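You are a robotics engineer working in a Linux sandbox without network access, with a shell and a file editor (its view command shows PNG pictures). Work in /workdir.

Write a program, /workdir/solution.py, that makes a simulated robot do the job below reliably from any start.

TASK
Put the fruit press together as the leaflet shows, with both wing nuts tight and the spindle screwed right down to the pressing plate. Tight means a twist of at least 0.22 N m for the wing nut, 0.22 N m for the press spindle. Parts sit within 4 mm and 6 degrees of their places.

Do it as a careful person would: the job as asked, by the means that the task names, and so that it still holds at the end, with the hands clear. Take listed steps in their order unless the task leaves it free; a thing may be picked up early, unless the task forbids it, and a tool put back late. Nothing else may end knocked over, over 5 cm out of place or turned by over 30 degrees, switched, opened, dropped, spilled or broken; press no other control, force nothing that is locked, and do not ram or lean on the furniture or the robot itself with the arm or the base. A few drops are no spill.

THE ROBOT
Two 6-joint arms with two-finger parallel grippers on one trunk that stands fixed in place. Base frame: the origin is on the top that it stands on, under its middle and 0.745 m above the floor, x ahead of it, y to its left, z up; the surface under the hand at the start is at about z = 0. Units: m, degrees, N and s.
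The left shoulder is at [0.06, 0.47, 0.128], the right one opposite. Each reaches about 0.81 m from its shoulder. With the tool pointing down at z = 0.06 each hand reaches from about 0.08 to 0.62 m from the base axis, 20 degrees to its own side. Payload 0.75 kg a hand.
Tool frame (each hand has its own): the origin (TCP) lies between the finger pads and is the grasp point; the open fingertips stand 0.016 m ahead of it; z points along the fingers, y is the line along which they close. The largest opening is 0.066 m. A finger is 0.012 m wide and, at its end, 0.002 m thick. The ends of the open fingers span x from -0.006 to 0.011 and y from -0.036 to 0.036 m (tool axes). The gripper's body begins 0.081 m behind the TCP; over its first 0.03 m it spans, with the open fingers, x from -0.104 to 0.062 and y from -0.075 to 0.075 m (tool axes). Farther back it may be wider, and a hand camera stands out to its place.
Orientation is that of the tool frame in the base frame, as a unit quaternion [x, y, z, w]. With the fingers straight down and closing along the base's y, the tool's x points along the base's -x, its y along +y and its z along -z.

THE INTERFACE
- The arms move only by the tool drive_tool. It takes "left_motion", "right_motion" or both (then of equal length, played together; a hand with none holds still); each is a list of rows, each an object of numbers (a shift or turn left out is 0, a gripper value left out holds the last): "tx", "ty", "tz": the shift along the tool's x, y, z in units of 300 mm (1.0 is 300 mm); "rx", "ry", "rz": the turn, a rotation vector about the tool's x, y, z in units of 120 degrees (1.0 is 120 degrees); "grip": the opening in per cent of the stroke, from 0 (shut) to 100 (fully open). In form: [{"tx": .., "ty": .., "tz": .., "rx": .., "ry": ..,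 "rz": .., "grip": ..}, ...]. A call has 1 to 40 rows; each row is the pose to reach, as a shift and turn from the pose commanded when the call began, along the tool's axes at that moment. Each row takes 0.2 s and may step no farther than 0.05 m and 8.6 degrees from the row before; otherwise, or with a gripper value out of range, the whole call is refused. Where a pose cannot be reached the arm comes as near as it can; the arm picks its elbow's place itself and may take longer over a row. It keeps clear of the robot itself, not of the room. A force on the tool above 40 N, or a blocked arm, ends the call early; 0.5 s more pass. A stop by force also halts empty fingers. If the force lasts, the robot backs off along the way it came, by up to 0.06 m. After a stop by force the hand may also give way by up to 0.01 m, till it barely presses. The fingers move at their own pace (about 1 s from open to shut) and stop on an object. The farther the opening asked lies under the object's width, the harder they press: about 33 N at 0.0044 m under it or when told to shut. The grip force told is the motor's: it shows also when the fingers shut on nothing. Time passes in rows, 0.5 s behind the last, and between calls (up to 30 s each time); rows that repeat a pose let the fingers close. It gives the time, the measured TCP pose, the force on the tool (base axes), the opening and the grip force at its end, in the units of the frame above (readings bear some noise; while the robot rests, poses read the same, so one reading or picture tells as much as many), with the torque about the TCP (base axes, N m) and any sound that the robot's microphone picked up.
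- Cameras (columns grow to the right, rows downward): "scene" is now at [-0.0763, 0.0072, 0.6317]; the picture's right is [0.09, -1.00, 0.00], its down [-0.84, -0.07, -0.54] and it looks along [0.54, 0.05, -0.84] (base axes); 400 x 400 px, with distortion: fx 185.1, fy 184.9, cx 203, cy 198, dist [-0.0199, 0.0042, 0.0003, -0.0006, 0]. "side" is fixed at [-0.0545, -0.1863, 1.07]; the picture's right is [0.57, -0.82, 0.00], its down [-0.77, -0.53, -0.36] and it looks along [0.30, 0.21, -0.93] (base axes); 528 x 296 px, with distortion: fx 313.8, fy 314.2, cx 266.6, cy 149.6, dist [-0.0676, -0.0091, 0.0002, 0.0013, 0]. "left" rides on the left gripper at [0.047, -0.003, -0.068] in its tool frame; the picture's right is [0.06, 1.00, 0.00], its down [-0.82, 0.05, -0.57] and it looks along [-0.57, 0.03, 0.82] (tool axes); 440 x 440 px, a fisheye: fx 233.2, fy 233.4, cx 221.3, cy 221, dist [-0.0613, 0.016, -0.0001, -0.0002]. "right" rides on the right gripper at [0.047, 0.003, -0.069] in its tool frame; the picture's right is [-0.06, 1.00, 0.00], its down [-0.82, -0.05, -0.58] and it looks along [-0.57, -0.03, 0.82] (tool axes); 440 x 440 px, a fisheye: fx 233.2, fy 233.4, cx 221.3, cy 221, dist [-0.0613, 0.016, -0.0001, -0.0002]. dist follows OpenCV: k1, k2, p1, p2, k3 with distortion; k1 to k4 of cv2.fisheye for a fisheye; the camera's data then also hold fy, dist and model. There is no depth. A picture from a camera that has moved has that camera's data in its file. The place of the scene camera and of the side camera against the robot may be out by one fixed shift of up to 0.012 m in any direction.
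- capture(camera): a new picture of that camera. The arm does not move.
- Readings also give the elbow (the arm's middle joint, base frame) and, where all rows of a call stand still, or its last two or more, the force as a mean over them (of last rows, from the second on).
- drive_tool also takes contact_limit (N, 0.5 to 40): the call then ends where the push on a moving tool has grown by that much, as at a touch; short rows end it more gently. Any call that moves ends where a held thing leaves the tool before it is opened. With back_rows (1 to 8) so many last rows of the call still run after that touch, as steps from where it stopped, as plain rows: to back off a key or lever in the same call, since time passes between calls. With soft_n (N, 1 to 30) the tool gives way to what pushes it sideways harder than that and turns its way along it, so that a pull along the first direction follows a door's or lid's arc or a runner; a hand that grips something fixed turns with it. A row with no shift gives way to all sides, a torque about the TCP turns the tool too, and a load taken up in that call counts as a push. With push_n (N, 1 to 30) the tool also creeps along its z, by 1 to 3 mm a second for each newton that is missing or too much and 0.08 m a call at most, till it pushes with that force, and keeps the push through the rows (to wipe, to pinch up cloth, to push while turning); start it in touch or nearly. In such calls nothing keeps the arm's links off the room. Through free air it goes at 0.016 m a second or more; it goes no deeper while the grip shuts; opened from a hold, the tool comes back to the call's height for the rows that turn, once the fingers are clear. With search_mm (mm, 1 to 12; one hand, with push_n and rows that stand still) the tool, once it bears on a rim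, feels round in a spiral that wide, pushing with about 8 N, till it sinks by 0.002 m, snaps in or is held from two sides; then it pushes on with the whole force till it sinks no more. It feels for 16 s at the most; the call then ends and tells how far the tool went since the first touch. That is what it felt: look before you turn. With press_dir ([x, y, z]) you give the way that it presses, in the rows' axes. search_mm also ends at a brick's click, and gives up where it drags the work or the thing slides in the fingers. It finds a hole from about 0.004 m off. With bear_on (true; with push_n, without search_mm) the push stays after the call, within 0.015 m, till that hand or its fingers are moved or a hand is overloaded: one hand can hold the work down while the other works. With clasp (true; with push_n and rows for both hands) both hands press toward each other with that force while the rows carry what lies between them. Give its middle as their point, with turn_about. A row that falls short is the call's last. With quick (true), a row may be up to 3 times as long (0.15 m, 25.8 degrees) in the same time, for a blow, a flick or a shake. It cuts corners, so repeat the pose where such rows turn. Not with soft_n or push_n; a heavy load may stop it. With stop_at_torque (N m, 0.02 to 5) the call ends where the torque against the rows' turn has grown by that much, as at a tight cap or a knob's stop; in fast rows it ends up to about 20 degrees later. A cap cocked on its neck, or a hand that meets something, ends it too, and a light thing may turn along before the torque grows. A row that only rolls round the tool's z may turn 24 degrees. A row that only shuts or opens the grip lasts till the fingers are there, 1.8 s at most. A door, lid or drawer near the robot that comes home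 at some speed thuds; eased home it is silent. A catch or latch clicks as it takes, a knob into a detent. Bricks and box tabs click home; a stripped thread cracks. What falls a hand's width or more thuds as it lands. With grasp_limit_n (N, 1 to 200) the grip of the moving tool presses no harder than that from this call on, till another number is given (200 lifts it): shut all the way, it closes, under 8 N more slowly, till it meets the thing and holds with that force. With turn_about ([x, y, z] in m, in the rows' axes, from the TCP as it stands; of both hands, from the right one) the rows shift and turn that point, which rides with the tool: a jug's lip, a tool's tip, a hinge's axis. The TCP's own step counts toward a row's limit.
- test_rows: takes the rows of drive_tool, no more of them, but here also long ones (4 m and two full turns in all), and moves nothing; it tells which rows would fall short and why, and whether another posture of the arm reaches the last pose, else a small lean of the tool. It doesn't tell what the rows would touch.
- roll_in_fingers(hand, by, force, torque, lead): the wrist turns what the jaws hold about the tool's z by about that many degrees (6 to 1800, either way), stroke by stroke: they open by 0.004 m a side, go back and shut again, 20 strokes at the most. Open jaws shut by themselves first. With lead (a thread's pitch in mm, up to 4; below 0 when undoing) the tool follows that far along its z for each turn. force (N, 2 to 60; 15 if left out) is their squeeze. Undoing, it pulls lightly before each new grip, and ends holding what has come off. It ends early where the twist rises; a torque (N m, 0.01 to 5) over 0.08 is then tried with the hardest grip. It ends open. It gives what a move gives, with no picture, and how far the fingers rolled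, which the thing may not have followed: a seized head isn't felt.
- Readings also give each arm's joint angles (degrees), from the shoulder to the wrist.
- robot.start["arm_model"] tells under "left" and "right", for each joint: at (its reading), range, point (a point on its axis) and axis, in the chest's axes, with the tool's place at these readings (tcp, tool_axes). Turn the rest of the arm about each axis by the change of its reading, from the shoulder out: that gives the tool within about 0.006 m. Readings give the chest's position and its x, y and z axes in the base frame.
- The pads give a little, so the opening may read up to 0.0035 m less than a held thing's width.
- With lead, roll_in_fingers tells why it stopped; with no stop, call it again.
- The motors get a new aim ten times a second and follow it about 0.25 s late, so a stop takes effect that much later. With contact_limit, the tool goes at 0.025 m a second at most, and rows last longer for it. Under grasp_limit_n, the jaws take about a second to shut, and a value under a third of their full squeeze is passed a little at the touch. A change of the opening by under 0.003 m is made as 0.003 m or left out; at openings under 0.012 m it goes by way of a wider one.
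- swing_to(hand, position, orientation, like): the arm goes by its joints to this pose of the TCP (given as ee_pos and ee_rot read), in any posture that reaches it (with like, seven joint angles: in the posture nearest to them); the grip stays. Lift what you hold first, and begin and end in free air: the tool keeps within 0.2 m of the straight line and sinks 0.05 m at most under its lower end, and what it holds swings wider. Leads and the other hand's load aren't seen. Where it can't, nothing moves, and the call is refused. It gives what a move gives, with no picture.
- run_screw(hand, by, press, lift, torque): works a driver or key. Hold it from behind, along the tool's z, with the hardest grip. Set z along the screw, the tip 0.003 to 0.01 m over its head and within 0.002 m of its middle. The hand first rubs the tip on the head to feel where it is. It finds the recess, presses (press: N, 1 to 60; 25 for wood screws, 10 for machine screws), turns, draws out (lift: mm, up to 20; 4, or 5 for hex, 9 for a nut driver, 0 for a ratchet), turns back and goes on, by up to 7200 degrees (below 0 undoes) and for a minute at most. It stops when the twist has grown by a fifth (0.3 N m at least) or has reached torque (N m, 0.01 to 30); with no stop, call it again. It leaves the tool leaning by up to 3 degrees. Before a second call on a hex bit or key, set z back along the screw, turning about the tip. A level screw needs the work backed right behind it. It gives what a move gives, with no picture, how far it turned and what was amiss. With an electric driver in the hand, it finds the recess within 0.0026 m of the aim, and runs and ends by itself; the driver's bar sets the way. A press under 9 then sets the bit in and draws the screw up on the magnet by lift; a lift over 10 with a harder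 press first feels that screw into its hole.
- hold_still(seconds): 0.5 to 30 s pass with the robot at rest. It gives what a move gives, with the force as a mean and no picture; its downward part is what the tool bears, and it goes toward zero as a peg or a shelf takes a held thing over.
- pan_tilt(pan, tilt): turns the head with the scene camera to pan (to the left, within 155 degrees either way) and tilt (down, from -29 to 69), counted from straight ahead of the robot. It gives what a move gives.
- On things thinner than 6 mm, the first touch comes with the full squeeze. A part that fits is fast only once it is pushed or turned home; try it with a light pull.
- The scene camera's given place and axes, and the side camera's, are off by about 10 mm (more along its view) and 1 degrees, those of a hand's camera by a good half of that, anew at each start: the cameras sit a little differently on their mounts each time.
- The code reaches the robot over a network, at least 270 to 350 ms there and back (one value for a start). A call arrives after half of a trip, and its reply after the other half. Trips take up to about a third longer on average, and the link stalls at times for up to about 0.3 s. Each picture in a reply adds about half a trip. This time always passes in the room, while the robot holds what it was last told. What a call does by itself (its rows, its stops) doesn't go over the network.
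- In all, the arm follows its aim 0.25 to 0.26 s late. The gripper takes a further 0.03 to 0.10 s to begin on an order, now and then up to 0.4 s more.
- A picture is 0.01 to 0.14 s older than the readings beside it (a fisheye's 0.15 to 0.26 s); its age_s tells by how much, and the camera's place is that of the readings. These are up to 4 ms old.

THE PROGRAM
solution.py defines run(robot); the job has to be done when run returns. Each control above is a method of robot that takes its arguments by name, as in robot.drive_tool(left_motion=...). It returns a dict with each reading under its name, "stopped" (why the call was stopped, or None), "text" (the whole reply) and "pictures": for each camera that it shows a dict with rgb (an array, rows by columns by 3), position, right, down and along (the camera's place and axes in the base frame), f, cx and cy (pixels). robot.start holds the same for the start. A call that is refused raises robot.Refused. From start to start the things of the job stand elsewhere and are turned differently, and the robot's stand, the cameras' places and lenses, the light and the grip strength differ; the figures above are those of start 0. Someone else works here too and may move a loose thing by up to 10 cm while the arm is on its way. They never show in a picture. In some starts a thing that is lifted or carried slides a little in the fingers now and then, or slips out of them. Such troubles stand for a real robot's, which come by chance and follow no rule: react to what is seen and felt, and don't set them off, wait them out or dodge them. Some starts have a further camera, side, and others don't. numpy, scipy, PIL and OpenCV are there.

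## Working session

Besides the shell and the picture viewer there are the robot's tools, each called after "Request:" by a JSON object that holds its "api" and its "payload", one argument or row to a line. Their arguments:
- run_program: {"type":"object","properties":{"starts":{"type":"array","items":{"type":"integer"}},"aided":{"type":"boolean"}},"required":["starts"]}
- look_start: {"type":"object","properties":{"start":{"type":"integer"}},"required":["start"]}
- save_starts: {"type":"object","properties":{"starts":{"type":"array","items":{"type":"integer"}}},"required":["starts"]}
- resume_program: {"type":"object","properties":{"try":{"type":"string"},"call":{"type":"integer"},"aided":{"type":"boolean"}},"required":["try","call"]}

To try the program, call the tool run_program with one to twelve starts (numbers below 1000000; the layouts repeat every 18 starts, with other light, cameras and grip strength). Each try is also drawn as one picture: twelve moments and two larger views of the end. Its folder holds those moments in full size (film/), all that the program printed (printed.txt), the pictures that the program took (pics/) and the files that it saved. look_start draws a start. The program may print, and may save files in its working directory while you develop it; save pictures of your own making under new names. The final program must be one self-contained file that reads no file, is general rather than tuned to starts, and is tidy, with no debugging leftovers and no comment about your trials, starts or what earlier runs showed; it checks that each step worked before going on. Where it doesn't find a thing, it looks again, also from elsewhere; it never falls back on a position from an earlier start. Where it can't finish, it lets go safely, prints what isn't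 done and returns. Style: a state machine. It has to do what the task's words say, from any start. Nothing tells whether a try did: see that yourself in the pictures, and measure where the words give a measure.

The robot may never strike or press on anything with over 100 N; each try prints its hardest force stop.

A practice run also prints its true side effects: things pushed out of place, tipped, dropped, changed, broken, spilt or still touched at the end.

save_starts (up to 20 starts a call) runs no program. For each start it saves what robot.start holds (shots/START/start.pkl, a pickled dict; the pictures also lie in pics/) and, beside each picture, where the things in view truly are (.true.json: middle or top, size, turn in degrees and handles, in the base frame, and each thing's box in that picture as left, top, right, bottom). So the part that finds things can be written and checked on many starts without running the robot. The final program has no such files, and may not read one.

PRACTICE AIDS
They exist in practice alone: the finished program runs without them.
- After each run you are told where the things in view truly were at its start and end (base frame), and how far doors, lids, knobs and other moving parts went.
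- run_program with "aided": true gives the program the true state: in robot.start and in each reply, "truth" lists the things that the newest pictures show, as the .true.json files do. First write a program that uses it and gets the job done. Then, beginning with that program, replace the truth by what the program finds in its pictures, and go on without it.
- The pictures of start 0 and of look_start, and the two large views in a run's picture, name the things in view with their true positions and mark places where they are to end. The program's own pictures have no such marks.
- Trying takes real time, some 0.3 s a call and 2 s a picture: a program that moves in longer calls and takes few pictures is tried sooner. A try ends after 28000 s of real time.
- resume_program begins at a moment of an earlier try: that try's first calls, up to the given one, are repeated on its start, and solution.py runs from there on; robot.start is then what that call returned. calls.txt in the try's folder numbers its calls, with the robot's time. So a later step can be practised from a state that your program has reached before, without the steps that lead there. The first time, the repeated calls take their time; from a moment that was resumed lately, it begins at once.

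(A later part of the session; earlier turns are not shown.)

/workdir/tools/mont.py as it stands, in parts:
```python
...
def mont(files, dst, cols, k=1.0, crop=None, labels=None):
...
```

Request:
{"api": "run_program", "payload": {
  "starts": [124,125,126,127,128,129,130,131,132,133,134,135],
  "aided": false
}}

```text
start 124: the program ran to its end; ended at 1879 s after 922 calls; force stops 0; side effects: none; picture: runs/023_start124/film.png
truly, at the start (base frame, m): press stave middle [0.227, 0.419, 0.06], turned -85.0 degrees; press stave middle [0.23, 0.379, 0.06], turned -85.0 degrees; press stave middle [0.234, 0.339, 0.06], turned -85.0 degrees; press stave middle [0.237, 0.299, 0.06], turned -85.0 degrees; press stave middle [0.24, 0.259, 0.06], turned -85.0 degrees; press stave middle [0.243, 0.22, 0.06], turned -85.0 degrees; press stave middle [0.086, -0.125, 0.06], turned -74.0 degrees; press stave middle [0.097, -0.164, 0.06], turned -74.0 degrees; press stave middle [0.108, -0.202, 0.06], turned -74.0 degrees; press stave middle [0.119, -0.24, 0.06], turned -74.0 degrees; press stave middle [0.13, -0.279, 0.06], turned -74.0 degrees; press stave middle [0.14, -0.317, 0.06], turned -74.0 degrees; press hoop middle [0.378, 0.287, 0.007], turned -90.0 degrees; pressing plate middle [0.038, 0.115, 0.056], turned -3.0 degrees; press beam middle [0.437, 0.041, 0.006], turned -103.0 degrees; wing nut middle [0.321, -0.141, 0.009], turned -70.0 degrees
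truly, at the end (base frame, m): press stave middle [0.331, 0.05, 0.074], turned 90.0 degrees; press stave middle [0.323, 0.079, 0.074], turned 120.0 degrees; press stave middle [0.301, 0.102, 0.074], turned 150.0 degrees; press stave middle [0.241, 0.102, 0.074], turned -150.0 degrees; press stave middle [0.271, 0.11, 0.074], turned 0.0 degrees; press stave middle [0.218, 0.08, 0.074], turned 60.0 degrees; press stave middle [0.3, -0.003, 0.074], turned -150.0 degrees; press stave middle [0.27, -0.011, 0.074], turned 180.0 degrees; press stave middle [0.24, -0.002, 0.074], turned -30.0 degrees; press stave middle [0.218, 0.02, 0.074], turned 120.0 degrees; press stave middle [0.322, 0.019, 0.074], turned 60.0 degrees; press stave middle [0.21, 0.05, 0.074], turned 90.0 degrees; press hoop middle [0.271, 0.048, 0.117], turned -98.0 degrees; pressing plate middle [0.271, 0.049, 0.082], turned -4.0 degrees; press beam middle [0.271, 0.05, 0.156], turned -90.0 degrees; wing nut middle [0.271, 0.155, 0.174], turned 121.0 degrees
stave 8: the stave has turned in the fingers
stave 8: the stave has not stayed
stave 12: no way to take the stave
left wing nut: tight at 0.38 N m
right wing nut: tight at 0.42 N m
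spindle: tight at 0.41 N m
The press is together.

start 125: the program ran to its end; ended at 1660 s after 775 calls; force stops 0; side effects: none; picture: runs/023_start125/film.png
truly, at the start (base frame, m): press stave middle [0.169, 0.349, 0.06], turned -83.0 degrees; press stave middle [0.174, 0.309, 0.06], turned -83.0 degrees; press stave middle [0.179, 0.269, 0.06], turned -83.0 degrees; press stave middle [0.184, 0.23, 0.06], turned -83.0 degrees; press stave middle [0.19, 0.19, 0.06], turned -83.0 degrees; press stave middle [0.195, 0.15, 0.06], turned -83.0 degrees; press stave middle [0.18, -0.27, 0.06], turned -68.0 degrees; press stave middle [0.195, -0.307, 0.06], turned -68.0 degrees; press stave middle [0.21, -0.344, 0.06], turned -68.0 degrees; press stave middle [0.225, -0.381, 0.06], turned -68.0 degrees; press stave middle [0.241, -0.418, 0.06], turned -68.0 degrees; press stave middle [0.256, -0.455, 0.06], turned -68.0 degrees; press hoop middle [0.39, 0.179, 0.007], turned -20.0 degrees; pressing plate middle [0.342, 0.359, 0.056], turned 54.0 degrees; press beam middle [0.356, -0.376, 0.006], turned -98.0 degrees; wing nut middle [0.538, -0.172, 0.009], turned 14.0 degrees
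truly, at the end (base frame, m): press stave middle [0.381, -0.051, 0.074], turned 90.0 degrees; press stave middle [0.351, 0.001, 0.074], turned 150.0 degrees; press stave middle [0.373, -0.021, 0.074], turned -60.0 degrees; press stave middle [0.29, 0.002, 0.074], turned 30.0 degrees; press stave middle [0.268, -0.02, 0.074], turned -120.0 degrees; press stave middle [0.321, 0.009, 0.074], turned 180.0 degrees; press stave middle [0.373, -0.081, 0.074], turned -120.0 degrees; press stave middle [0.351, -0.103, 0.074], turned 30.0 degrees; press stave middle [0.32, -0.112, 0.074], turned 0.0 degrees; press stave middle [0.289, -0.103, 0.074], turned 150.0 degrees; press stave middle [0.268, -0.081, 0.074], turned -60.0 degrees; press stave middle [0.26, -0.051, 0.074], turned -91.0 degrees; press hoop middle [0.322, -0.051, 0.117], turned -33.0 degrees; pressing plate middle [0.32, -0.05, 0.082], turned 85.0 degrees; press beam middle [0.321, -0.05, 0.156], turned -90.0 degrees; wing nut middle [0.32, -0.156, 0.174], turned -51.0 degrees
left wing nut: tight at 0.40 N m
right wing nut: tight at 0.40 N m
spindle: tight at 0.38 N m
The press is together.

start 126: the program ran to its end; ended at 1720 s after 858 calls; force stops 0; side effects: none; picture: runs/023_start126/film.png
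truly, at the start (base frame, m): press stave middle [0.261, 0.44, 0.06], turned -116.0 degrees; press stave middle [0.244, 0.404, 0.06], turned -116.0 degrees; press stave middle [0.226, 0.368, 0.06], turned -116.0 degrees; press stave middle [0.209, 0.332, 0.06], turned -116.0 degrees; press stave middle [0.191, 0.296, 0.06], turned -116.0 degrees; press stave middle [0.173, 0.26, 0.06], turned -116.0 degrees; press stave middle [0.23, -0.162, 0.06], turned -90.0 degrees; press stave middle [0.23, -0.202, 0.06], turned -90.0 degrees; press stave middle [0.23, -0.242, 0.06], turned -90.0 degrees; press stave middle [0.23, -0.282, 0.06], turned -90.0 degrees; press stave middle [0.23, -0.322, 0.06], turned -90.0 degrees; press stave middle [0.23, -0.362, 0.06], turned -90.0 degrees; press hoop middle [0.461, 0.261, 0.007], turned -92.0 degrees; pressing plate middle [0.414, 0.414, 0.056], turned -102.0 degrees; press beam middle [0.36, -0.215, 0.006], turned -95.0 degrees; wing nut middle [0.528, -0.016, 0.009], turned -164.0 degrees
truly, at the end (base frame, m): press stave middle [0.38, 0.05, 0.074], turned -90.0 degrees; press stave middle [0.372, 0.081, 0.074], turned 119.0 degrees; press stave middle [0.35, 0.102, 0.074], turned 150.0 degrees; press stave middle [0.32, 0.11, 0.074], turned 180.0 degrees; press stave middle [0.289, 0.103, 0.074], turned -150.0 degrees; press stave middle [0.268, 0.08, 0.074], turned -120.0 degrees; press stave middle [0.373, 0.02, 0.074], turned -120.0 degrees; press stave middle [0.35, -0.002, 0.074], turned -150.0 degrees; press stave middle [0.32, -0.011, 0.074], turned -180.0 degrees; press stave middle [0.289, -0.002, 0.074], turned -30.0 degrees; press stave middle [0.267, 0.02, 0.074], turned -60.0 degrees; press stave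 middle [0.259, 0.05, 0.074], turned -90.0 degrees; press hoop middle [0.32, 0.05, 0.117], turned -48.0 degrees; pressing plate middle [0.319, 0.05, 0.082], turned -102.0 degrees; press beam middle [0.319, 0.051, 0.156], turned 90.0 degrees; wing nut middle [0.32, -0.055, 0.174], turned -87.0 degrees
stave 1: cannot find the block
beam: the beam is not where it was
left wing nut: tight at 0.39 N m
right wing nut: tight at 0.38 N m
spindle: tight at 0.37 N m
The press is together.

start 127: the program ran to its end; ended at 1801 s after 901 calls; force stops 0; side effects: none; picture: runs/023_start127/film.png
truly, at the start (base frame, m): press stave middle [0.298, 0.454, 0.06], turned -97.0 degrees; press stave middle [0.293, 0.415, 0.06], turned -97.0 degrees; press stave middle [0.288, 0.375, 0.06], turned -97.0 degrees; press stave middle [0.282, 0.335, 0.06], turned -97.0 degrees; press stave middle [0.277, 0.296, 0.06], turned -97.0 degrees; press stave middle [0.272, 0.256, 0.06], turned -97.0 degrees; press stave middle [0.142, -0.149, 0.06], turned -68.0 degrees; press stave middle [0.157, -0.187, 0.06], turned -68.0 degrees; press stave middle [0.172, -0.224, 0.06], turned -68.0 degrees; press stave middle [0.187, -0.261, 0.06], turned -68.0 degrees; press stave middle [0.202, -0.298, 0.06], turned -68.0 degrees; press stave middle [0.217, -0.335, 0.06], turned -68.0 degrees; press hoop middle [0.438, 0.276, 0.007], turned -101.0 degrees; pressing plate middle [0.481, 0.441, 0.056], turned -12.0 degrees; press beam middle [0.3, -0.256, 0.006], turned -82.0 degrees; wing nut middle [0.411, -0.155, 0.009], turned 154.0 degrees
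truly, at the end (base frame, m): press stave middle [0.38, 0.045, 0.074], turned 88.0 degrees; press stave middle [0.373, 0.075, 0.074], turned 118.0 degrees; press stave middle [0.352, 0.098, 0.074], turned 148.0 degrees; press stave middle [0.292, 0.101, 0.074], turned -152.0 degrees; press stave middle [0.268, 0.08, 0.074], turned -122.0 degrees; press stave middle [0.317, -0.013, 0.074], turned -2.0 degrees; press stave middle [0.37, 0.015, 0.074], turned -122.0 degrees; press stave middle [0.347, -0.006, 0.074], turned -152.0 degrees; press stave middle [0.287, -0.004, 0.074], turned -33.0 degrees; press stave middle [0.266, 0.019, 0.074], turned -62.0 degrees; press stave middle [0.259, 0.05, 0.074], turned -92.0 degrees; press hoop middle [0.319, 0.047, 0.117], turned -28.0 degrees; pressing plate middle [0.319, 0.047, 0.082], turned -15.0 degrees; press beam middle [0.319, 0.047, 0.156], turned -92.0 degrees; wing nut middle [0.324, 0.152, 0.174], turned 76.0 degrees; wing nut middle [0.315, -0.058, 0.173], turned -171.0 degrees
left wing nut: tight at 0.32 N m
right wing nut: missed the nut
right wing nut: the right arm was stopped
right wing nut: the nut has left the fingers
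right wing nut: the right arm was stopped
right wing nut: the nut has left the fingers
right wing nut: tight at 0.37 N m
spindle: the spindle sits askew
spindle: tight at 0.37 N m
The press is together.

start 128: the program ran to its end; ended at 1794 s after 815 calls; force stops 0; side effects: none; picture: runs/023_start128/film.png
truly, at the start (base frame, m): press stave middle [0.09, 0.277, 0.06], turned -82.0 degrees; press stave middle [0.096, 0.237, 0.06], turned -82.0 degrees; press stave middle [0.102, 0.198, 0.06], turned -82.0 degrees; press stave middle [0.107, 0.158, 0.06], turned -82.0 degrees; press stave middle [0.113, 0.118, 0.06], turned -82.0 degrees; press stave middle [0.119, 0.079, 0.06], turned -82.0 degrees; press stave middle [0.228, -0.278, 0.06], turned -97.0 degrees; press stave middle [0.223, -0.318, 0.06], turned -97.0 degrees; press stave middle [0.218, -0.358, 0.06], turned -97.0 degrees; press stave middle [0.213, -0.397, 0.06], turned -97.0 degrees; press stave middle [0.208, -0.437, 0.06], turned -97.0 degrees; press stave middle [0.202, -0.477, 0.06], turned -97.0 degrees; press hoop middle [0.304, 0.112, 0.007], turned -90.0 degrees; pressing plate middle [0.316, 0.301, 0.056], turned -94.0 degrees; press beam middle [0.294, -0.379, 0.006], turned -91.0 degrees; wing nut middle [0.437, -0.222, 0.009], turned 27.0 degrees
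truly, at the end (base frame, m): press stave middle [0.218, -0.07, 0.074], turned -120.0 degrees; press stave middle [0.301, -0.048, 0.074], turned -30.0 degrees; press stave middle [0.24, -0.048, 0.074], turned -150.0 degrees; press stave middle [0.271, -0.04, 0.074], turned 180.0 degrees; press stave middle [0.331, -0.101, 0.074], turned -90.0 degrees; press stave middle [0.323, -0.071, 0.074], turned 120.0 degrees; press stave middle [0.3, -0.153, 0.074], turned 29.0 degrees; press stave middle [0.27, -0.16, 0.074], turned 180.0 degrees; press stave middle [0.24, -0.152, 0.074], turned 150.0 degrees; press stave middle [0.218, -0.13, 0.074], turned 120.0 degrees; press stave middle [0.21, -0.1, 0.074], turned 90.0 degrees; press stave middle [0.323, -0.131, 0.074], turned 59.0 degrees; press hoop middle [0.271, -0.098, 0.117], turned -165.0 degrees; pressing plate middle [0.271, -0.101, 0.082], turned -65.0 degrees; press beam middle [0.271, -0.099, 0.156], turned 90.0 degrees; wing nut middle [0.27, -0.205, 0.174], turned 80.0 degrees
left wing nut: tight at 0.42 N m
right wing nut: the right arm was stopped
right wing nut: the nut has left the fingers
right wing nut: tight at 0.41 N m
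spindle: the right arm was stopped
spindle: the spindle has left the fingers
spindle: tight at 0.38 N m
The press is together.

start 129: the program ran to its end; ended at 1653 s after 815 calls; force stops 0; side effects: none; picture: runs/023_start129/film.png
truly, at the start (base frame, m): press stave middle [0.283, 0.412, 0.06], turned -111.0 degrees; press stave middle [0.268, 0.375, 0.06], turned -111.0 degrees; press stave middle [0.254, 0.337, 0.06], turned -111.0 degrees; press stave middle [0.239, 0.3, 0.06], turned -111.0 degrees; press stave middle [0.224, 0.263, 0.06], turned -111.0 degrees; press stave middle [0.21, 0.225, 0.06], turned -111.0 degrees; press stave middle [0.212, -0.143, 0.06], turned -106.0 degrees; press stave middle [0.201, -0.182, 0.06], turned -106.0 degrees; press stave middle [0.19, -0.22, 0.06], turned -106.0 degrees; press stave middle [0.179, -0.259, 0.06], turned -106.0 degrees; press stave middle [0.168, -0.297, 0.06], turned -106.0 degrees; press stave middle [0.157, -0.335, 0.06], turned -106.0 degrees; press hoop middle [0.437, 0.285, 0.007], turned -82.0 degrees; pressing plate middle [0.509, 0.445, 0.056], turned 104.0 degrees; press beam middle [0.325, -0.351, 0.006], turned 89.0 degrees; wing nut middle [0.547, 0.045, 0.009], turned 54.0 degrees
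truly, at the end (base frame, m): press stave middle [0.38, 0.05, 0.074], turned 90.0 degrees; press stave middle [0.372, 0.08, 0.074], turned 120.0 degrees; press stave middle [0.35, 0.103, 0.074], turned 150.0 degrees; press stave middle [0.32, 0.11, 0.074], turned 180.0 degrees; press stave middle [0.29, 0.103, 0.074], turned -150.0 degrees; press stave middle [0.267, 0.08, 0.074], turned -120.0 degrees; press stave middle [0.32, -0.011, 0.074], turned 180.0 degrees; press stave middle [0.29, -0.002, 0.074], turned -30.0 degrees; press stave middle [0.268, 0.02, 0.074], turned -60.0 degrees; press stave middle [0.26, 0.05, 0.074], turned -90.0 degrees; press stave middle [0.35, -0.002, 0.074], turned -150.0 degrees; press stave middle [0.372, 0.02, 0.074], turned -120.0 degrees; press hoop middle [0.321, 0.049, 0.117], turned 24.0 degrees; pressing plate middle [0.319, 0.049, 0.082], turned 104.0 degrees; press beam middle [0.321, 0.051, 0.156], turned 90.0 degrees; wing nut middle [0.32, -0.055, 0.174], turned -61.0 degrees
left wing nut: tight at 0.49 N m
right wing nut: tight at 0.38 N m
spindle: tight at 0.43 N m
The press is together.

start 130: the program ran to its end; ended at 1616 s after 808 calls; force stops 0; side effects: none; picture: runs/023_start130/film.png
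truly, at the start (base frame, m): press stave middle [0.233, 0.352, 0.06], turned -88.0 degrees; press stave middle [0.235, 0.312, 0.06], turned -88.0 degrees; press stave middle [0.236, 0.272, 0.06], turned -88.0 degrees; press stave middle [0.238, 0.232, 0.06], turned -88.0 degrees; press stave middle [0.239, 0.192, 0.06], turned -88.0 degrees; press stave middle [0.241, 0.152, 0.06], turned -88.0 degrees; press stave middle [0.204, -0.267, 0.06], turned -66.0 degrees; press stave middle [0.221, -0.303, 0.06], turned -66.0 degrees; press stave middle [0.237, -0.34, 0.06], turned -66.0 degrees; press stave middle [0.254, -0.376, 0.06], turned -66.0 degrees; press stave middle [0.27, -0.412, 0.06], turned -66.0 degrees; press stave middle [0.287, -0.449, 0.06], turned -66.0 degrees; press hoop middle [0.462, 0.18, 0.007], turned 99.0 degrees; pressing plate middle [0.506, 0.358, 0.056], turned -14.0 degrees; press beam middle [0.367, -0.43, 0.006], turned -86.0 degrees; wing nut middle [0.466, -0.161, 0.009], turned 107.0 degrees
truly, at the end (base frame, m): press stave middle [0.381, -0.053, 0.074], turned 89.0 degrees; press stave middle [0.375, -0.022, 0.074], turned 119.0 degrees; press stave middle [0.353, 0.0, 0.074], turned 150.0 degrees; press stave middle [0.292, 0.001, 0.074], turned -151.0 degrees; press stave middle [0.27, -0.02, 0.074], turned -121.0 degrees; press stave middle [0.322, 0.009, 0.074], turned 179.0 degrees; press stave middle [0.373, -0.083, 0.074], turned -121.0 degrees; press stave middle [0.35, -0.105, 0.074], turned -151.0 degrees; press stave middle [0.32, -0.112, 0.074], turned -1.0 degrees; press stave middle [0.29, -0.103, 0.074], turned -31.0 degrees; press stave middle [0.268, -0.081, 0.074], turned -61.0 degrees; press stave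 middle [0.261, -0.05, 0.074], turned -91.0 degrees; press hoop middle [0.321, -0.052, 0.117], turned 144.0 degrees; pressing plate middle [0.32, -0.05, 0.082], turned 15.0 degrees; press beam middle [0.32, -0.051, 0.156], turned 89.0 degrees; wing nut middle [0.323, 0.054, 0.174], turned -148.0 degrees
left wing nut: tight at 0.38 N m
right wing nut: tight at 0.42 N m
spindle: tight at 0.35 N m
The press is together.

start 131: the program ran to its end; ended at 1600 s after 770 calls; force stops 0; side effects: none; picture: runs/023_start131/film.png
truly, at the start (base frame, m): press stave middle [0.152, 0.296, 0.06], turned -59.0 degrees; press stave middle [0.173, 0.261, 0.06], turned -59.0 degrees; press stave middle [0.193, 0.227, 0.06], turned -59.0 degrees; press stave middle [0.214, 0.192, 0.06], turned -59.0 degrees; press stave middle [0.234, 0.158, 0.06], turned -59.0 degrees; press stave middle [0.255, 0.124, 0.06], turned -59.0 degrees; press stave middle [0.189, -0.282, 0.06], turned -59.0 degrees; press stave middle [0.209, -0.316, 0.06], turned -59.0 degrees; press stave middle [0.23, -0.35, 0.06], turned -59.0 degrees; press stave middle [0.25, -0.385, 0.06], turned -59.0 degrees; press stave middle [0.271, -0.419, 0.06], turned -59.0 degrees; press stave middle [0.291, -0.453, 0.06], turned -59.0 degrees; press hoop middle [0.467, 0.178, 0.007], turned -96.0 degrees; pressing plate middle [0.44, 0.345, 0.056], turned -72.0 degrees; press beam middle [0.374, -0.333, 0.006], turned -93.0 degrees; wing nut middle [0.441, -0.228, 0.009], turned 47.0 degrees
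truly, at the end (base frame, m): press stave middle [0.268, -0.02, 0.074], turned -120.0 degrees; press stave middle [0.372, -0.019, 0.074], turned -59.0 degrees; press stave middle [0.38, -0.049, 0.074], turned -90.0 degrees; press stave middle [0.35, 0.002, 0.074], turned -30.0 degrees; press stave middle [0.32, 0.01, 0.074], turned 1.0 degrees; press stave middle [0.29, 0.002, 0.074], turned 30.0 degrees; press stave middle [0.373, -0.079, 0.074], turned 60.0 degrees; press stave middle [0.351, -0.102, 0.074], turned 30.0 degrees; press stave middle [0.321, -0.11, 0.074], turned 0.0 degrees; press stave middle [0.291, -0.102, 0.074], turned -30.0 degrees; press stave middle [0.268, -0.08, 0.074], turned -60.0 degrees; press stave middle [0.26, -0.05, 0.074], turned -90.0 degrees; press hoop middle [0.32, -0.052, 0.117], turned 157.0 degrees; pressing plate middle [0.32, -0.051, 0.082], turned -42.0 degrees; press beam middle [0.32, -0.049, 0.156], turned -89.0 degrees; wing nut middle [0.32, 0.055, 0.174], turned -146.0 degrees
left wing nut: tight at 0.39 N m
right wing nut: tight at 0.40 N m
spindle: tight at 0.39 N m
The press is together.

start 132: the program ran to its end; ended at 1651 s after 788 calls; force stops 0; side effects: none; picture: runs/023_start132/film.png
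truly, at the start (base frame, m): press stave middle [0.175, 0.335, 0.06], turned -63.0 degrees; press stave middle [0.194, 0.299, 0.06], turned -63.0 degrees; press stave middle [0.212, 0.263, 0.06], turned -63.0 degrees; press stave middle [0.23, 0.228, 0.06], turned -63.0 degrees; press stave middle [0.248, 0.192, 0.06], turned -63.0 degrees; press stave middle [0.266, 0.156, 0.06], turned -63.0 degrees; press stave middle [0.253, -0.231, 0.06], turned -80.0 degrees; press stave middle [0.26, -0.27, 0.06], turned -80.0 degrees; press stave middle [0.267, -0.31, 0.06], turned -80.0 degrees; press stave middle [0.274, -0.349, 0.06], turned -80.0 degrees; press stave middle [0.281, -0.389, 0.06], turned -80.0 degrees; press stave middle [0.288, -0.428, 0.06], turned -80.0 degrees; press hoop middle [0.474, 0.175, 0.007], turned -93.0 degrees; pressing plate middle [0.398, 0.353, 0.056], turned -119.0 degrees; press beam middle [0.368, -0.32, 0.006], turned -93.0 degrees; wing nut middle [0.487, -0.096, 0.009], turned 6.0 degrees
truly, at the end (base frame, m): press stave middle [0.268, -0.02, 0.074], turned -120.0 degrees; press stave middle [0.373, -0.021, 0.074], turned -60.0 degrees; press stave middle [0.351, 0.002, 0.074], turned -31.0 degrees; press stave middle [0.381, -0.051, 0.074], turned -90.0 degrees; press stave middle [0.32, 0.01, 0.074], turned 0.0 degrees; press stave middle [0.29, 0.002, 0.074], turned 30.0 degrees; press stave middle [0.372, -0.081, 0.074], turned 60.0 degrees; press stave middle [0.35, -0.103, 0.074], turned 30.0 degrees; press stave middle [0.32, -0.111, 0.074], turned 0.0 degrees; press stave middle [0.289, -0.103, 0.074], turned 149.0 degrees; press stave middle [0.267, -0.081, 0.074], turned 120.0 degrees; press stave middle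 [0.26, -0.05, 0.074], turned -90.0 degrees; press hoop middle [0.321, -0.051, 0.117], turned -110.0 degrees; pressing plate middle [0.32, -0.051, 0.082], turned -91.0 degrees; press beam middle [0.32, -0.05, 0.156], turned -90.0 degrees; wing nut middle [0.321, 0.054, 0.174], turned -147.0 degrees
left wing nut: tight at 0.38 N m
right wing nut: tight at 0.55 N m
spindle: tight at 0.38 N m
The press is together.

start 133: the program ran to its end; ended at 1684 s after 805 calls; force stops 0; side effects: none; picture: runs/023_start133/film.png
truly, at the start (base frame, m): press stave middle [0.316, 0.421, 0.06], turned -89.0 degrees; press stave middle [0.317, 0.381, 0.06], turned -89.0 degrees; press stave middle [0.318, 0.341, 0.06], turned -89.0 degrees; press stave middle [0.318, 0.301, 0.06], turned -89.0 degrees; press stave middle [0.319, 0.261, 0.06], turned -89.0 degrees; press stave middle [0.319, 0.221, 0.06], turned -89.0 degrees; press stave middle [0.195, -0.135, 0.06], turned -85.0 degrees; press stave middle [0.199, -0.174, 0.06], turned -85.0 degrees; press stave middle [0.202, -0.214, 0.06], turned -85.0 degrees; press stave middle [0.205, -0.254, 0.06], turned -85.0 degrees; press stave middle [0.209, -0.294, 0.06], turned -85.0 degrees; press stave middle [0.212, -0.334, 0.06], turned -85.0 degrees; press hoop middle [0.469, 0.265, 0.007], turned 93.0 degrees; pressing plate middle [0.5, 0.442, 0.056], turned -139.0 degrees; press beam middle [0.334, -0.212, 0.006], turned -90.0 degrees; wing nut middle [0.427, -0.107, 0.009], turned 32.0 degrees
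truly, at the end (base frame, m): press stave middle [0.381, 0.049, 0.074], turned 90.0 degrees; press stave middle [0.373, 0.08, 0.074], turned 120.0 degrees; press stave middle [0.351, 0.102, 0.074], turned 149.0 degrees; press stave middle [0.32, 0.11, 0.074], turned 180.0 degrees; press stave middle [0.29, 0.102, 0.074], turned -150.0 degrees; press stave middle [0.267, 0.08, 0.074], turned 60.0 degrees; press stave middle [0.372, 0.019, 0.074], turned 60.0 degrees; press stave middle [0.35, -0.003, 0.074], turned 29.0 degrees; press stave middle [0.319, -0.011, 0.074], turned 179.0 degrees; press stave middle [0.289, -0.003, 0.074], turned -30.0 degrees; press stave middle [0.267, 0.019, 0.074], turned -60.0 degrees; press stave middle [0.259, 0.05, 0.074], turned -90.0 degrees; press hoop middle [0.32, 0.049, 0.117], turned 53.0 degrees; pressing plate middle [0.321, 0.049, 0.082], turned -139.0 degrees; press beam middle [0.32, 0.05, 0.156], turned -90.0 degrees; wing nut middle [0.321, 0.155, 0.174], turned -178.0 degrees
pressing plate: the plate is not where it was
left wing nut: tight at 0.38 N m
right wing nut: missed the nut
right wing nut: missed the nut
right wing nut: tight at 0.38 N m
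spindle: tight at 0.34 N m
The press is together.

start 134: the program ran to its end; ended at 1620 s after 780 calls; force stops 0; side effects: none; picture: runs/023_start134/film.png
truly, at the start (base frame, m): press stave middle [0.265, 0.337, 0.06], turned -99.0 degrees; press stave middle [0.258, 0.298, 0.06], turned -99.0 degrees; press stave middle [0.252, 0.258, 0.06], turned -99.0 degrees; press stave middle [0.246, 0.219, 0.06], turned -99.0 degrees; press stave middle [0.239, 0.179, 0.06], turned -99.0 degrees; press stave middle [0.233, 0.14, 0.06], turned -99.0 degrees; press stave middle [0.245, -0.209, 0.06], turned -89.0 degrees; press stave middle [0.246, -0.249, 0.06], turned -89.0 degrees; press stave middle [0.247, -0.289, 0.06], turned -89.0 degrees; press stave middle [0.248, -0.329, 0.06], turned -89.0 degrees; press stave middle [0.248, -0.369, 0.06], turned -89.0 degrees; press stave middle [0.249, -0.409, 0.06], turned -89.0 degrees; press hoop middle [0.402, 0.195, 0.007], turned -93.0 degrees; pressing plate middle [0.577, 0.247, 0.056], turned 162.0 degrees; press beam middle [0.256, -0.544, 0.006], turned -159.0 degrees; wing nut middle [0.428, -0.215, 0.009], turned -56.0 degrees
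truly, at the end (base frame, m): press stave middle [0.38, -0.05, 0.074], turned 90.0 degrees; press stave middle [0.372, -0.02, 0.074], turned 120.0 degrees; press stave middle [0.35, 0.002, 0.074], turned 150.0 degrees; press stave middle [0.32, 0.01, 0.074], turned 179.0 degrees; press stave middle [0.29, 0.002, 0.074], turned -150.0 degrees; press stave middle [0.268, -0.02, 0.074], turned 60.0 degrees; press stave middle [0.373, -0.08, 0.074], turned -120.0 degrees; press stave middle [0.35, -0.102, 0.074], turned 30.0 degrees; press stave middle [0.32, -0.111, 0.074], turned 0.0 degrees; press stave middle [0.29, -0.103, 0.074], turned -30.0 degrees; press stave middle [0.268, -0.081, 0.074], turned -60.0 degrees; press stave middle [0.259, -0.05, 0.074], turned -90.0 degrees; press hoop middle [0.318, -0.051, 0.117], turned -110.0 degrees; pressing plate middle [0.32, -0.05, 0.082], turned -168.0 degrees; press beam middle [0.319, -0.049, 0.156], turned 90.0 degrees; wing nut middle [0.32, -0.155, 0.174], turned -146.0 degrees
left wing nut: tight at 0.38 N m
right wing nut: tight at 0.41 N m
spindle: tight at 0.38 N m
The press is together.

start 135: the program ran to its end; ended at 1763 s after 832 calls; force stops 0; side effects: none; picture: runs/023_start135/film.png
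truly, at the start (base frame, m): press stave middle [0.135, 0.328, 0.06], turned -88.0 degrees; press stave middle [0.136, 0.288, 0.06], turned -88.0 degrees; press stave middle [0.138, 0.248, 0.06], turned -88.0 degrees; press stave middle [0.139, 0.209, 0.06], turned -88.0 degrees; press stave middle [0.14, 0.169, 0.06], turned -88.0 degrees; press stave middle [0.141, 0.129, 0.06], turned -88.0 degrees; press stave middle [0.253, -0.269, 0.06], turned -86.0 degrees; press stave middle [0.256, -0.309, 0.06], turned -86.0 degrees; press stave middle [0.259, -0.349, 0.06], turned -86.0 degrees; press stave middle [0.262, -0.388, 0.06], turned -86.0 degrees; press stave middle [0.265, -0.428, 0.06], turned -86.0 degrees; press stave middle [0.268, -0.468, 0.06], turned -86.0 degrees; press hoop middle [0.395, 0.182, 0.007], turned -73.0 degrees; pressing plate middle [0.311, 0.357, 0.056], turned -28.0 degrees; press beam middle [0.346, -0.441, 0.006], turned -86.0 degrees; wing nut middle [0.507, -0.041, 0.009], turned 82.0 degrees
truly, at the end (base frame, m): press stave middle [0.302, -0.001, 0.074], turned -156.0 degrees; press stave middle [0.277, -0.02, 0.074], turned -127.0 degrees; press stave middle [0.381, -0.032, 0.074], turned -66.0 degrees; press stave middle [0.386, -0.063, 0.074], turned -97.0 degrees; press stave middle [0.361, -0.007, 0.074], turned -36.0 degrees; press stave middle [0.332, 0.004, 0.074], turned -6.0 degrees; press stave middle [0.374, -0.092, 0.074], turned -126.0 degrees; press stave middle [0.349, -0.112, 0.074], turned 24.0 degrees; press stave middle [0.318, -0.116, 0.074], turned -6.0 degrees; press stave middle [0.29, -0.105, 0.074], turned -36.0 degrees; press stave middle [0.27, -0.08, 0.074], turned -66.0 degrees; press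 stave middle [0.265, -0.049, 0.074], turned -96.0 degrees; press hoop middle [0.326, -0.058, 0.117], turned -95.0 degrees; pressing plate middle [0.325, -0.056, 0.082], turned -5.0 degrees; press beam middle [0.326, -0.055, 0.156], turned 84.0 degrees; wing nut middle [0.314, -0.161, 0.173], turned -157.0 degrees
left wing nut: tight at 0.46 N m
right wing nut: the right arm was stopped
right wing nut: the nut has left the fingers
right wing nut: the nut sits askew
right wing nut: the base is not where it was
right wing nut: tight at 0.46 N m
spindle: tight at 0.61 N m
The press is together.
```

View /workdir/runs/023_start135/film.png

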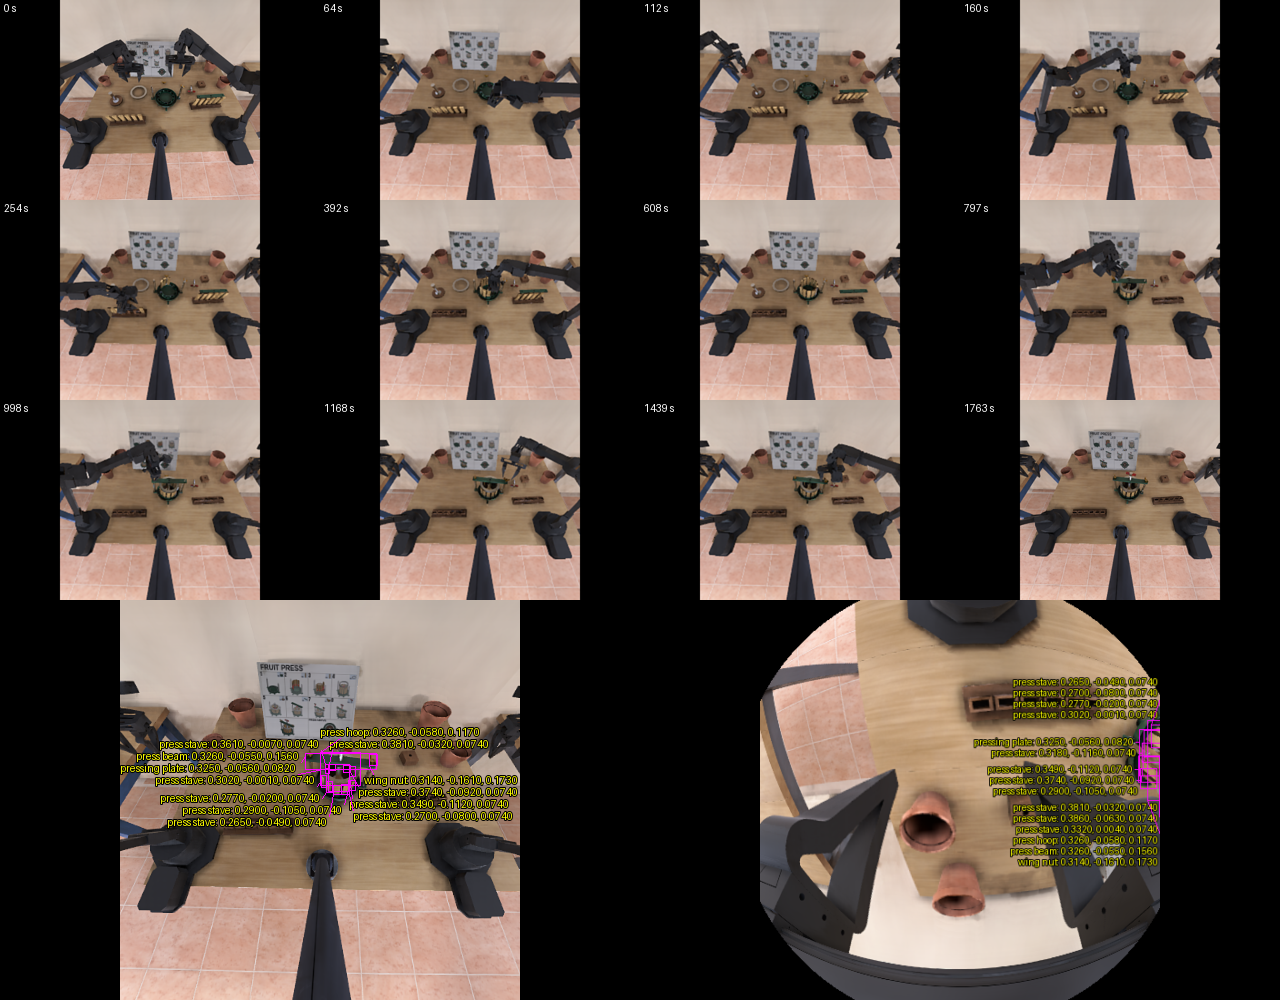

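```bash
cd /workdir; ls runs/023_start135 runs/023_start135/film; ls runs/023_start135/pics | wc -l; ls runs/023_start135/pics | tail -6; cat tools/mont.py
```

```text
runs/023_start135:
calls.txt
film
film.png
pics
printed.txt
solution.py

runs/023_start135/film:
00_0s.png
01_64s.png
02_112s.png
03_160s.png
04_254s.png
05_392s.png
06_608s.png
07_797s.png
08_998s.png
09_1168s.png
10_1439s.png
11_1763s.png
380
866_right.json
866_right.png
873_right.json
873_right.png
894_right.json
894_right.png
import sys, cv2, numpy as np
def mont(files, dst, cols, k=1.0, crop=None, labels=None):
    ims=[]
    for i,f in enumerate(files):
        im = cv2.imread(f) if isinstance(f,str) else f
        if im is None: continue
        if crop: l,t,r,b=crop; im=im[t:b,l:r]
        im=cv2.resize(im,None,fx=k,fy=k,interpolation=cv2.INTER_CUBIC)
        lab = labels[i] if labels else (f[-28:] if isinstance(f,str) else str(i))
        cv2.putText(im,lab,(3,14),cv2.FONT_HERSHEY_SIMPLEX,0.45,(0,255,255),1)
        ims.append(im)
    cols=min(cols,len(ims)); h=max(i.shape[0] for i in ims); w=max(i.shape[1] for i in ims)
    rows=(len(ims)+cols-1)//cols
    out=np.zeros((rows*h,cols*w,3),np.uint8)
    for i,im in enumerate(ims):
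        out[(i//cols)*h:(i//cols)*h+im.shape[0],(i%cols)*w:(i%cols)*w+im.shape[1]]=im
    cv2.imwrite(dst,out)
if __name__=='__main__':
    a=sys.argv
    crop=None if a[4]=='-' else tuple(map(int,a[4].split(',')))
    mont(a[5:],a[1],int(a[2]),float(a[3]),crop)
```

```bash
cd /workdir && cat > tools/ends.py <<'EOF'
"""ends.py RUN : last hand-camera picture and last film frame of each start -> v/a.png, v/b.png"""
import sys,glob,os
sys.path.insert(0,'/workdir/tools'); from mont import mont
dirs=sorted(glob.glob('/workdir/runs/%s_start*'%sys.argv[1]))
last=[sorted(glob.glob(d+'/pics/*.png'),key=lambda f:int(os.path.basename(f).split('_')[0]))[-1] for d in dirs]
lab=[d.split('start')[1] for d in dirs]
mont(last,'/workdir/v/a.png',4,1.15,(60,0,380,300),lab)
mont([sorted(glob.glob(d+'/film/*.png'))[-1] for d in dirs],'/workdir/v/b.png',4,2.0,(110,90,300,240),lab)
EOF
python tools/ends.py 023; python -c "
import cv2,glob
print(cv2.imread(sorted(glob.glob('/workdir/runs/023_start124/film/*.png'))[-1]).shape)"
```

```text
(400, 640, 3)
```

View /workdir/v/a.png

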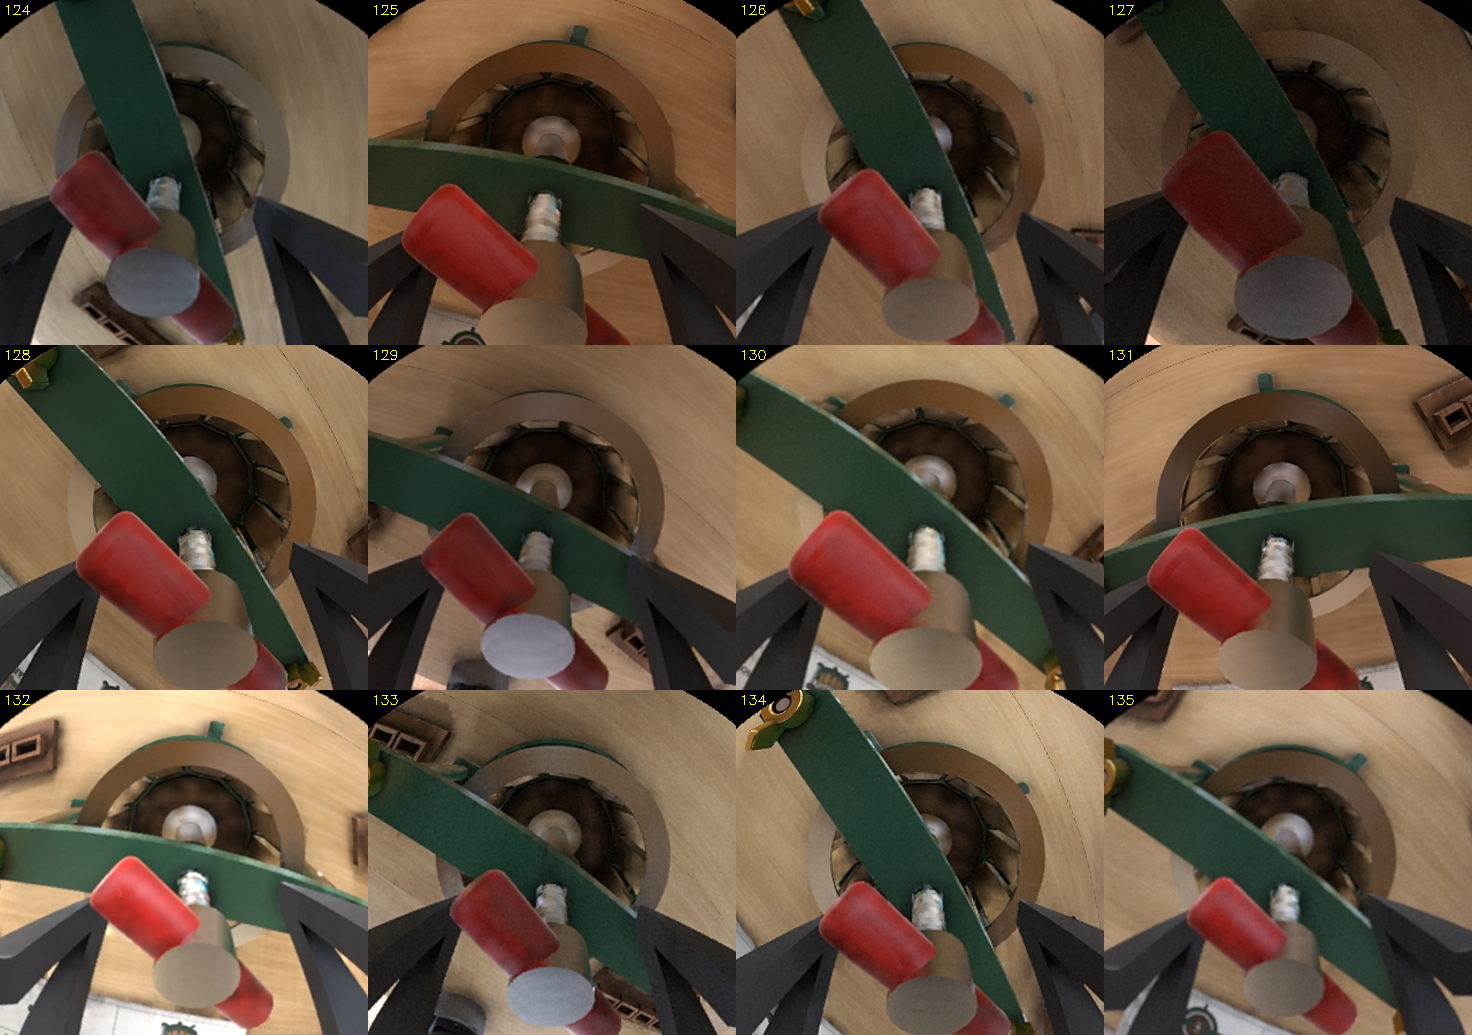

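View /workdir/v/b.png

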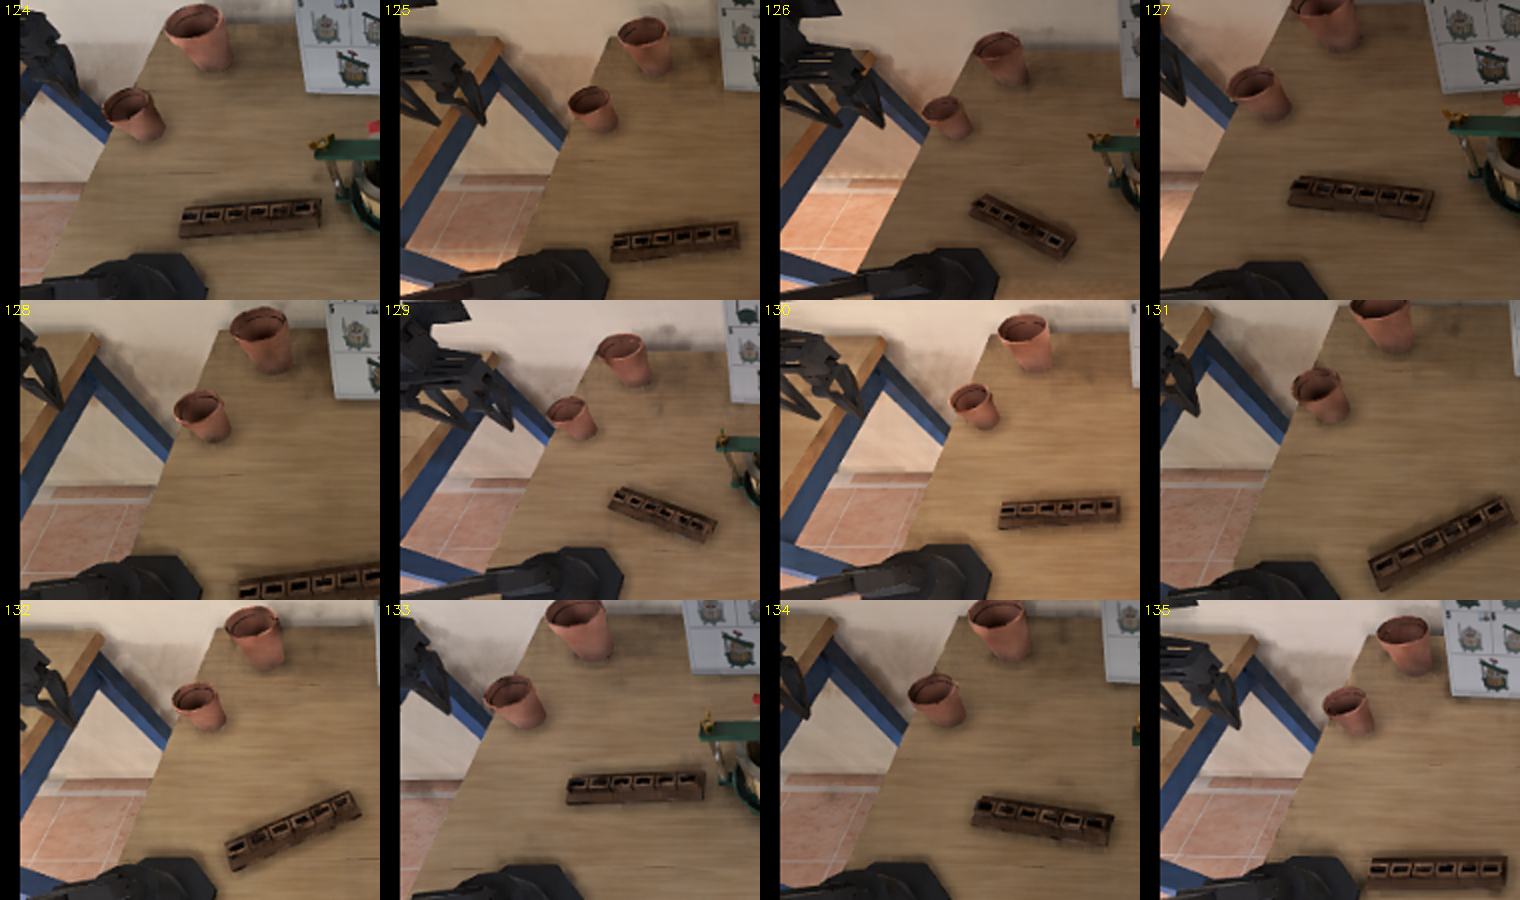

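```bash
cd /workdir && sed -i 's/4,2.0,(110,90,300,240)/4,2.7,(255,125,395,230)/' tools/ends.py && python tools/ends.py 023
```

```text
(no output)
```

View /workdir/v/b.png

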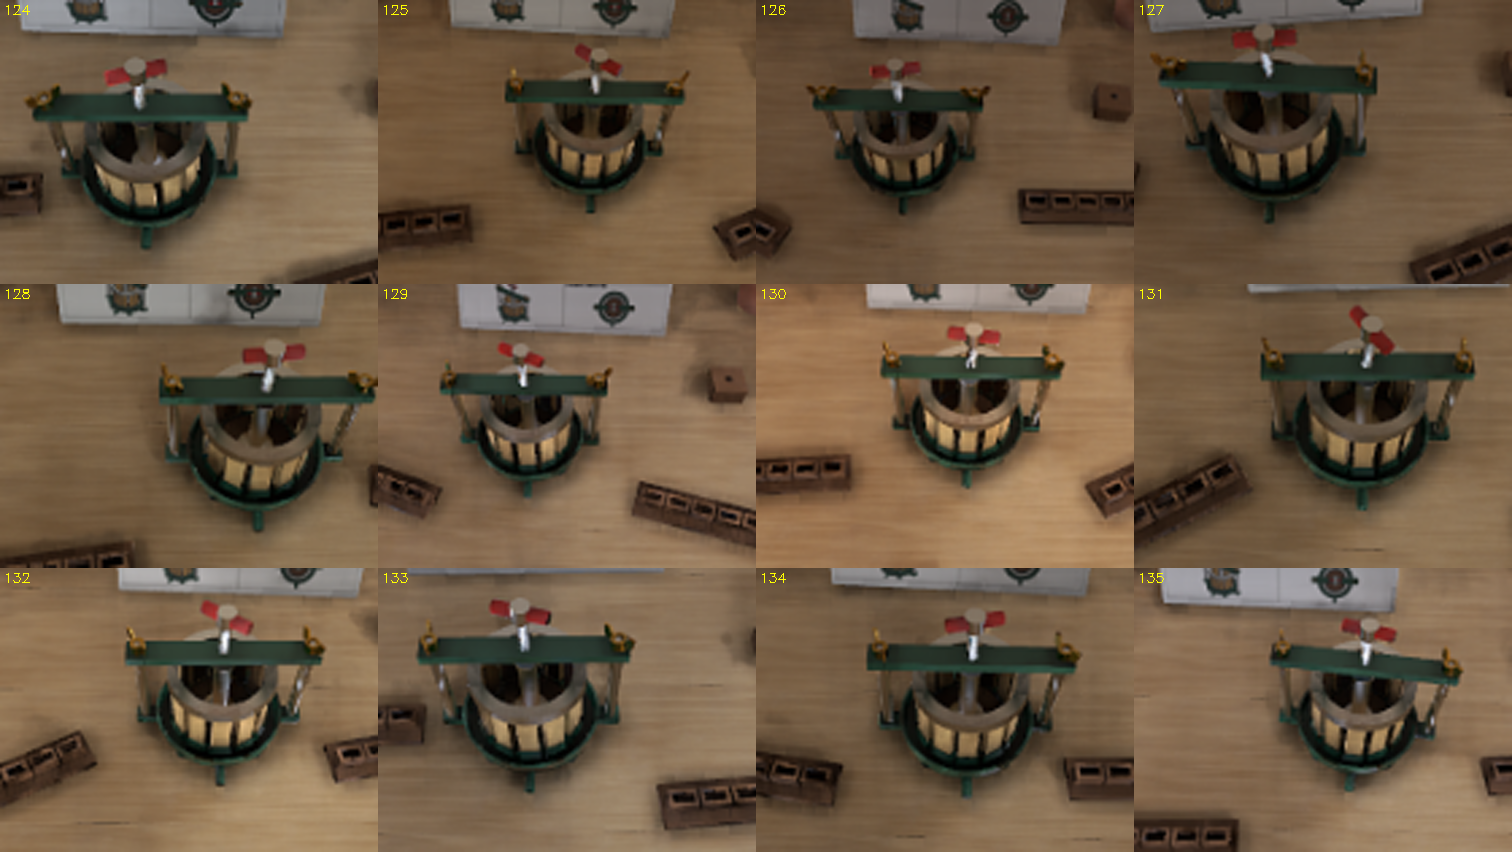

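```bash
cd /workdir && ls runs/023_start126/pics/*.png | sed 's/.*\///' | head -70 | tr '\n' ' '; echo; cat > /tmp/m.py <<'EOF'
import sys,glob,os
sys.path.insert(0,'/workdir/tools'); from mont import mont
run,a,b,cols,k=sys.argv[1],int(sys.argv[2]),int(sys.argv[3]),int(sys.argv[4]),float(sys.argv[5])
fs=[f for f in sorted(glob.glob('/workdir/runs/%s/pics/*.png'%run),key=lambda f:int(os.path.basename(f).split('_')[0])) if a<=int(os.path.basename(f).split('_')[0])<=b]
print(len(fs)); mont(fs,'/workdir/v/a.png',cols,k,None,[os.path.basename(f)[:-4] for f in fs])
EOF
cp /tmp/m.py tools/pm.py; grep -c . runs/023_start126/calls.txt; sed -n 1,3p runs/023_start126/calls.txt
```

```text
000_left.png 000_right.png 000_scene.png 000_side.png 004_left.png 007_left.png 009_right.png 012_right.png 014_scene.png 017_left.png 020_left.png 023_left.png 025_left.png 028_left.png 030_left.png 036_right.png 038_right.png 041_right.png 043_right.png 046_right.png 048_right.png 051_right.png 053_right.png 056_right.png 058_right.png 061_right.png 063_right.png 065_right.png 068_right.png 070_right.png 073_right.png 075_right.png 077_right.png 080_right.png 082_right.png 084_right.png 087_right.png 089_right.png 091_right.png 094_right.png 097_left.png 100_left.png 102_left.png 104_left.png 107_left.png 109_left.png 111_left.png 114_left.png 116_left.png 118_left.png 121_left.png 123_left.png 125_left.png 127_left.png 130_left.png 133_right.png 135_right.png 138_right.png 140_right.png 142_right.png 146_left.png 154_left.png 156_left.png 165_left.png 170_left.png 173_left.png 180_left.png 183_left.png 190_left.png 196_left.png 
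858
1 0.9 s swing_to
2 2.0 s swing_to
3 3.5 s drive_tool
```

```bash
cd /workdir && python tools/pm.py 023_start126 14 14 1 1.5 && cp v/a.png v/b.png && python tools/pm.py 023_start126 51 142 8 0.45
```

```text
1
39
```

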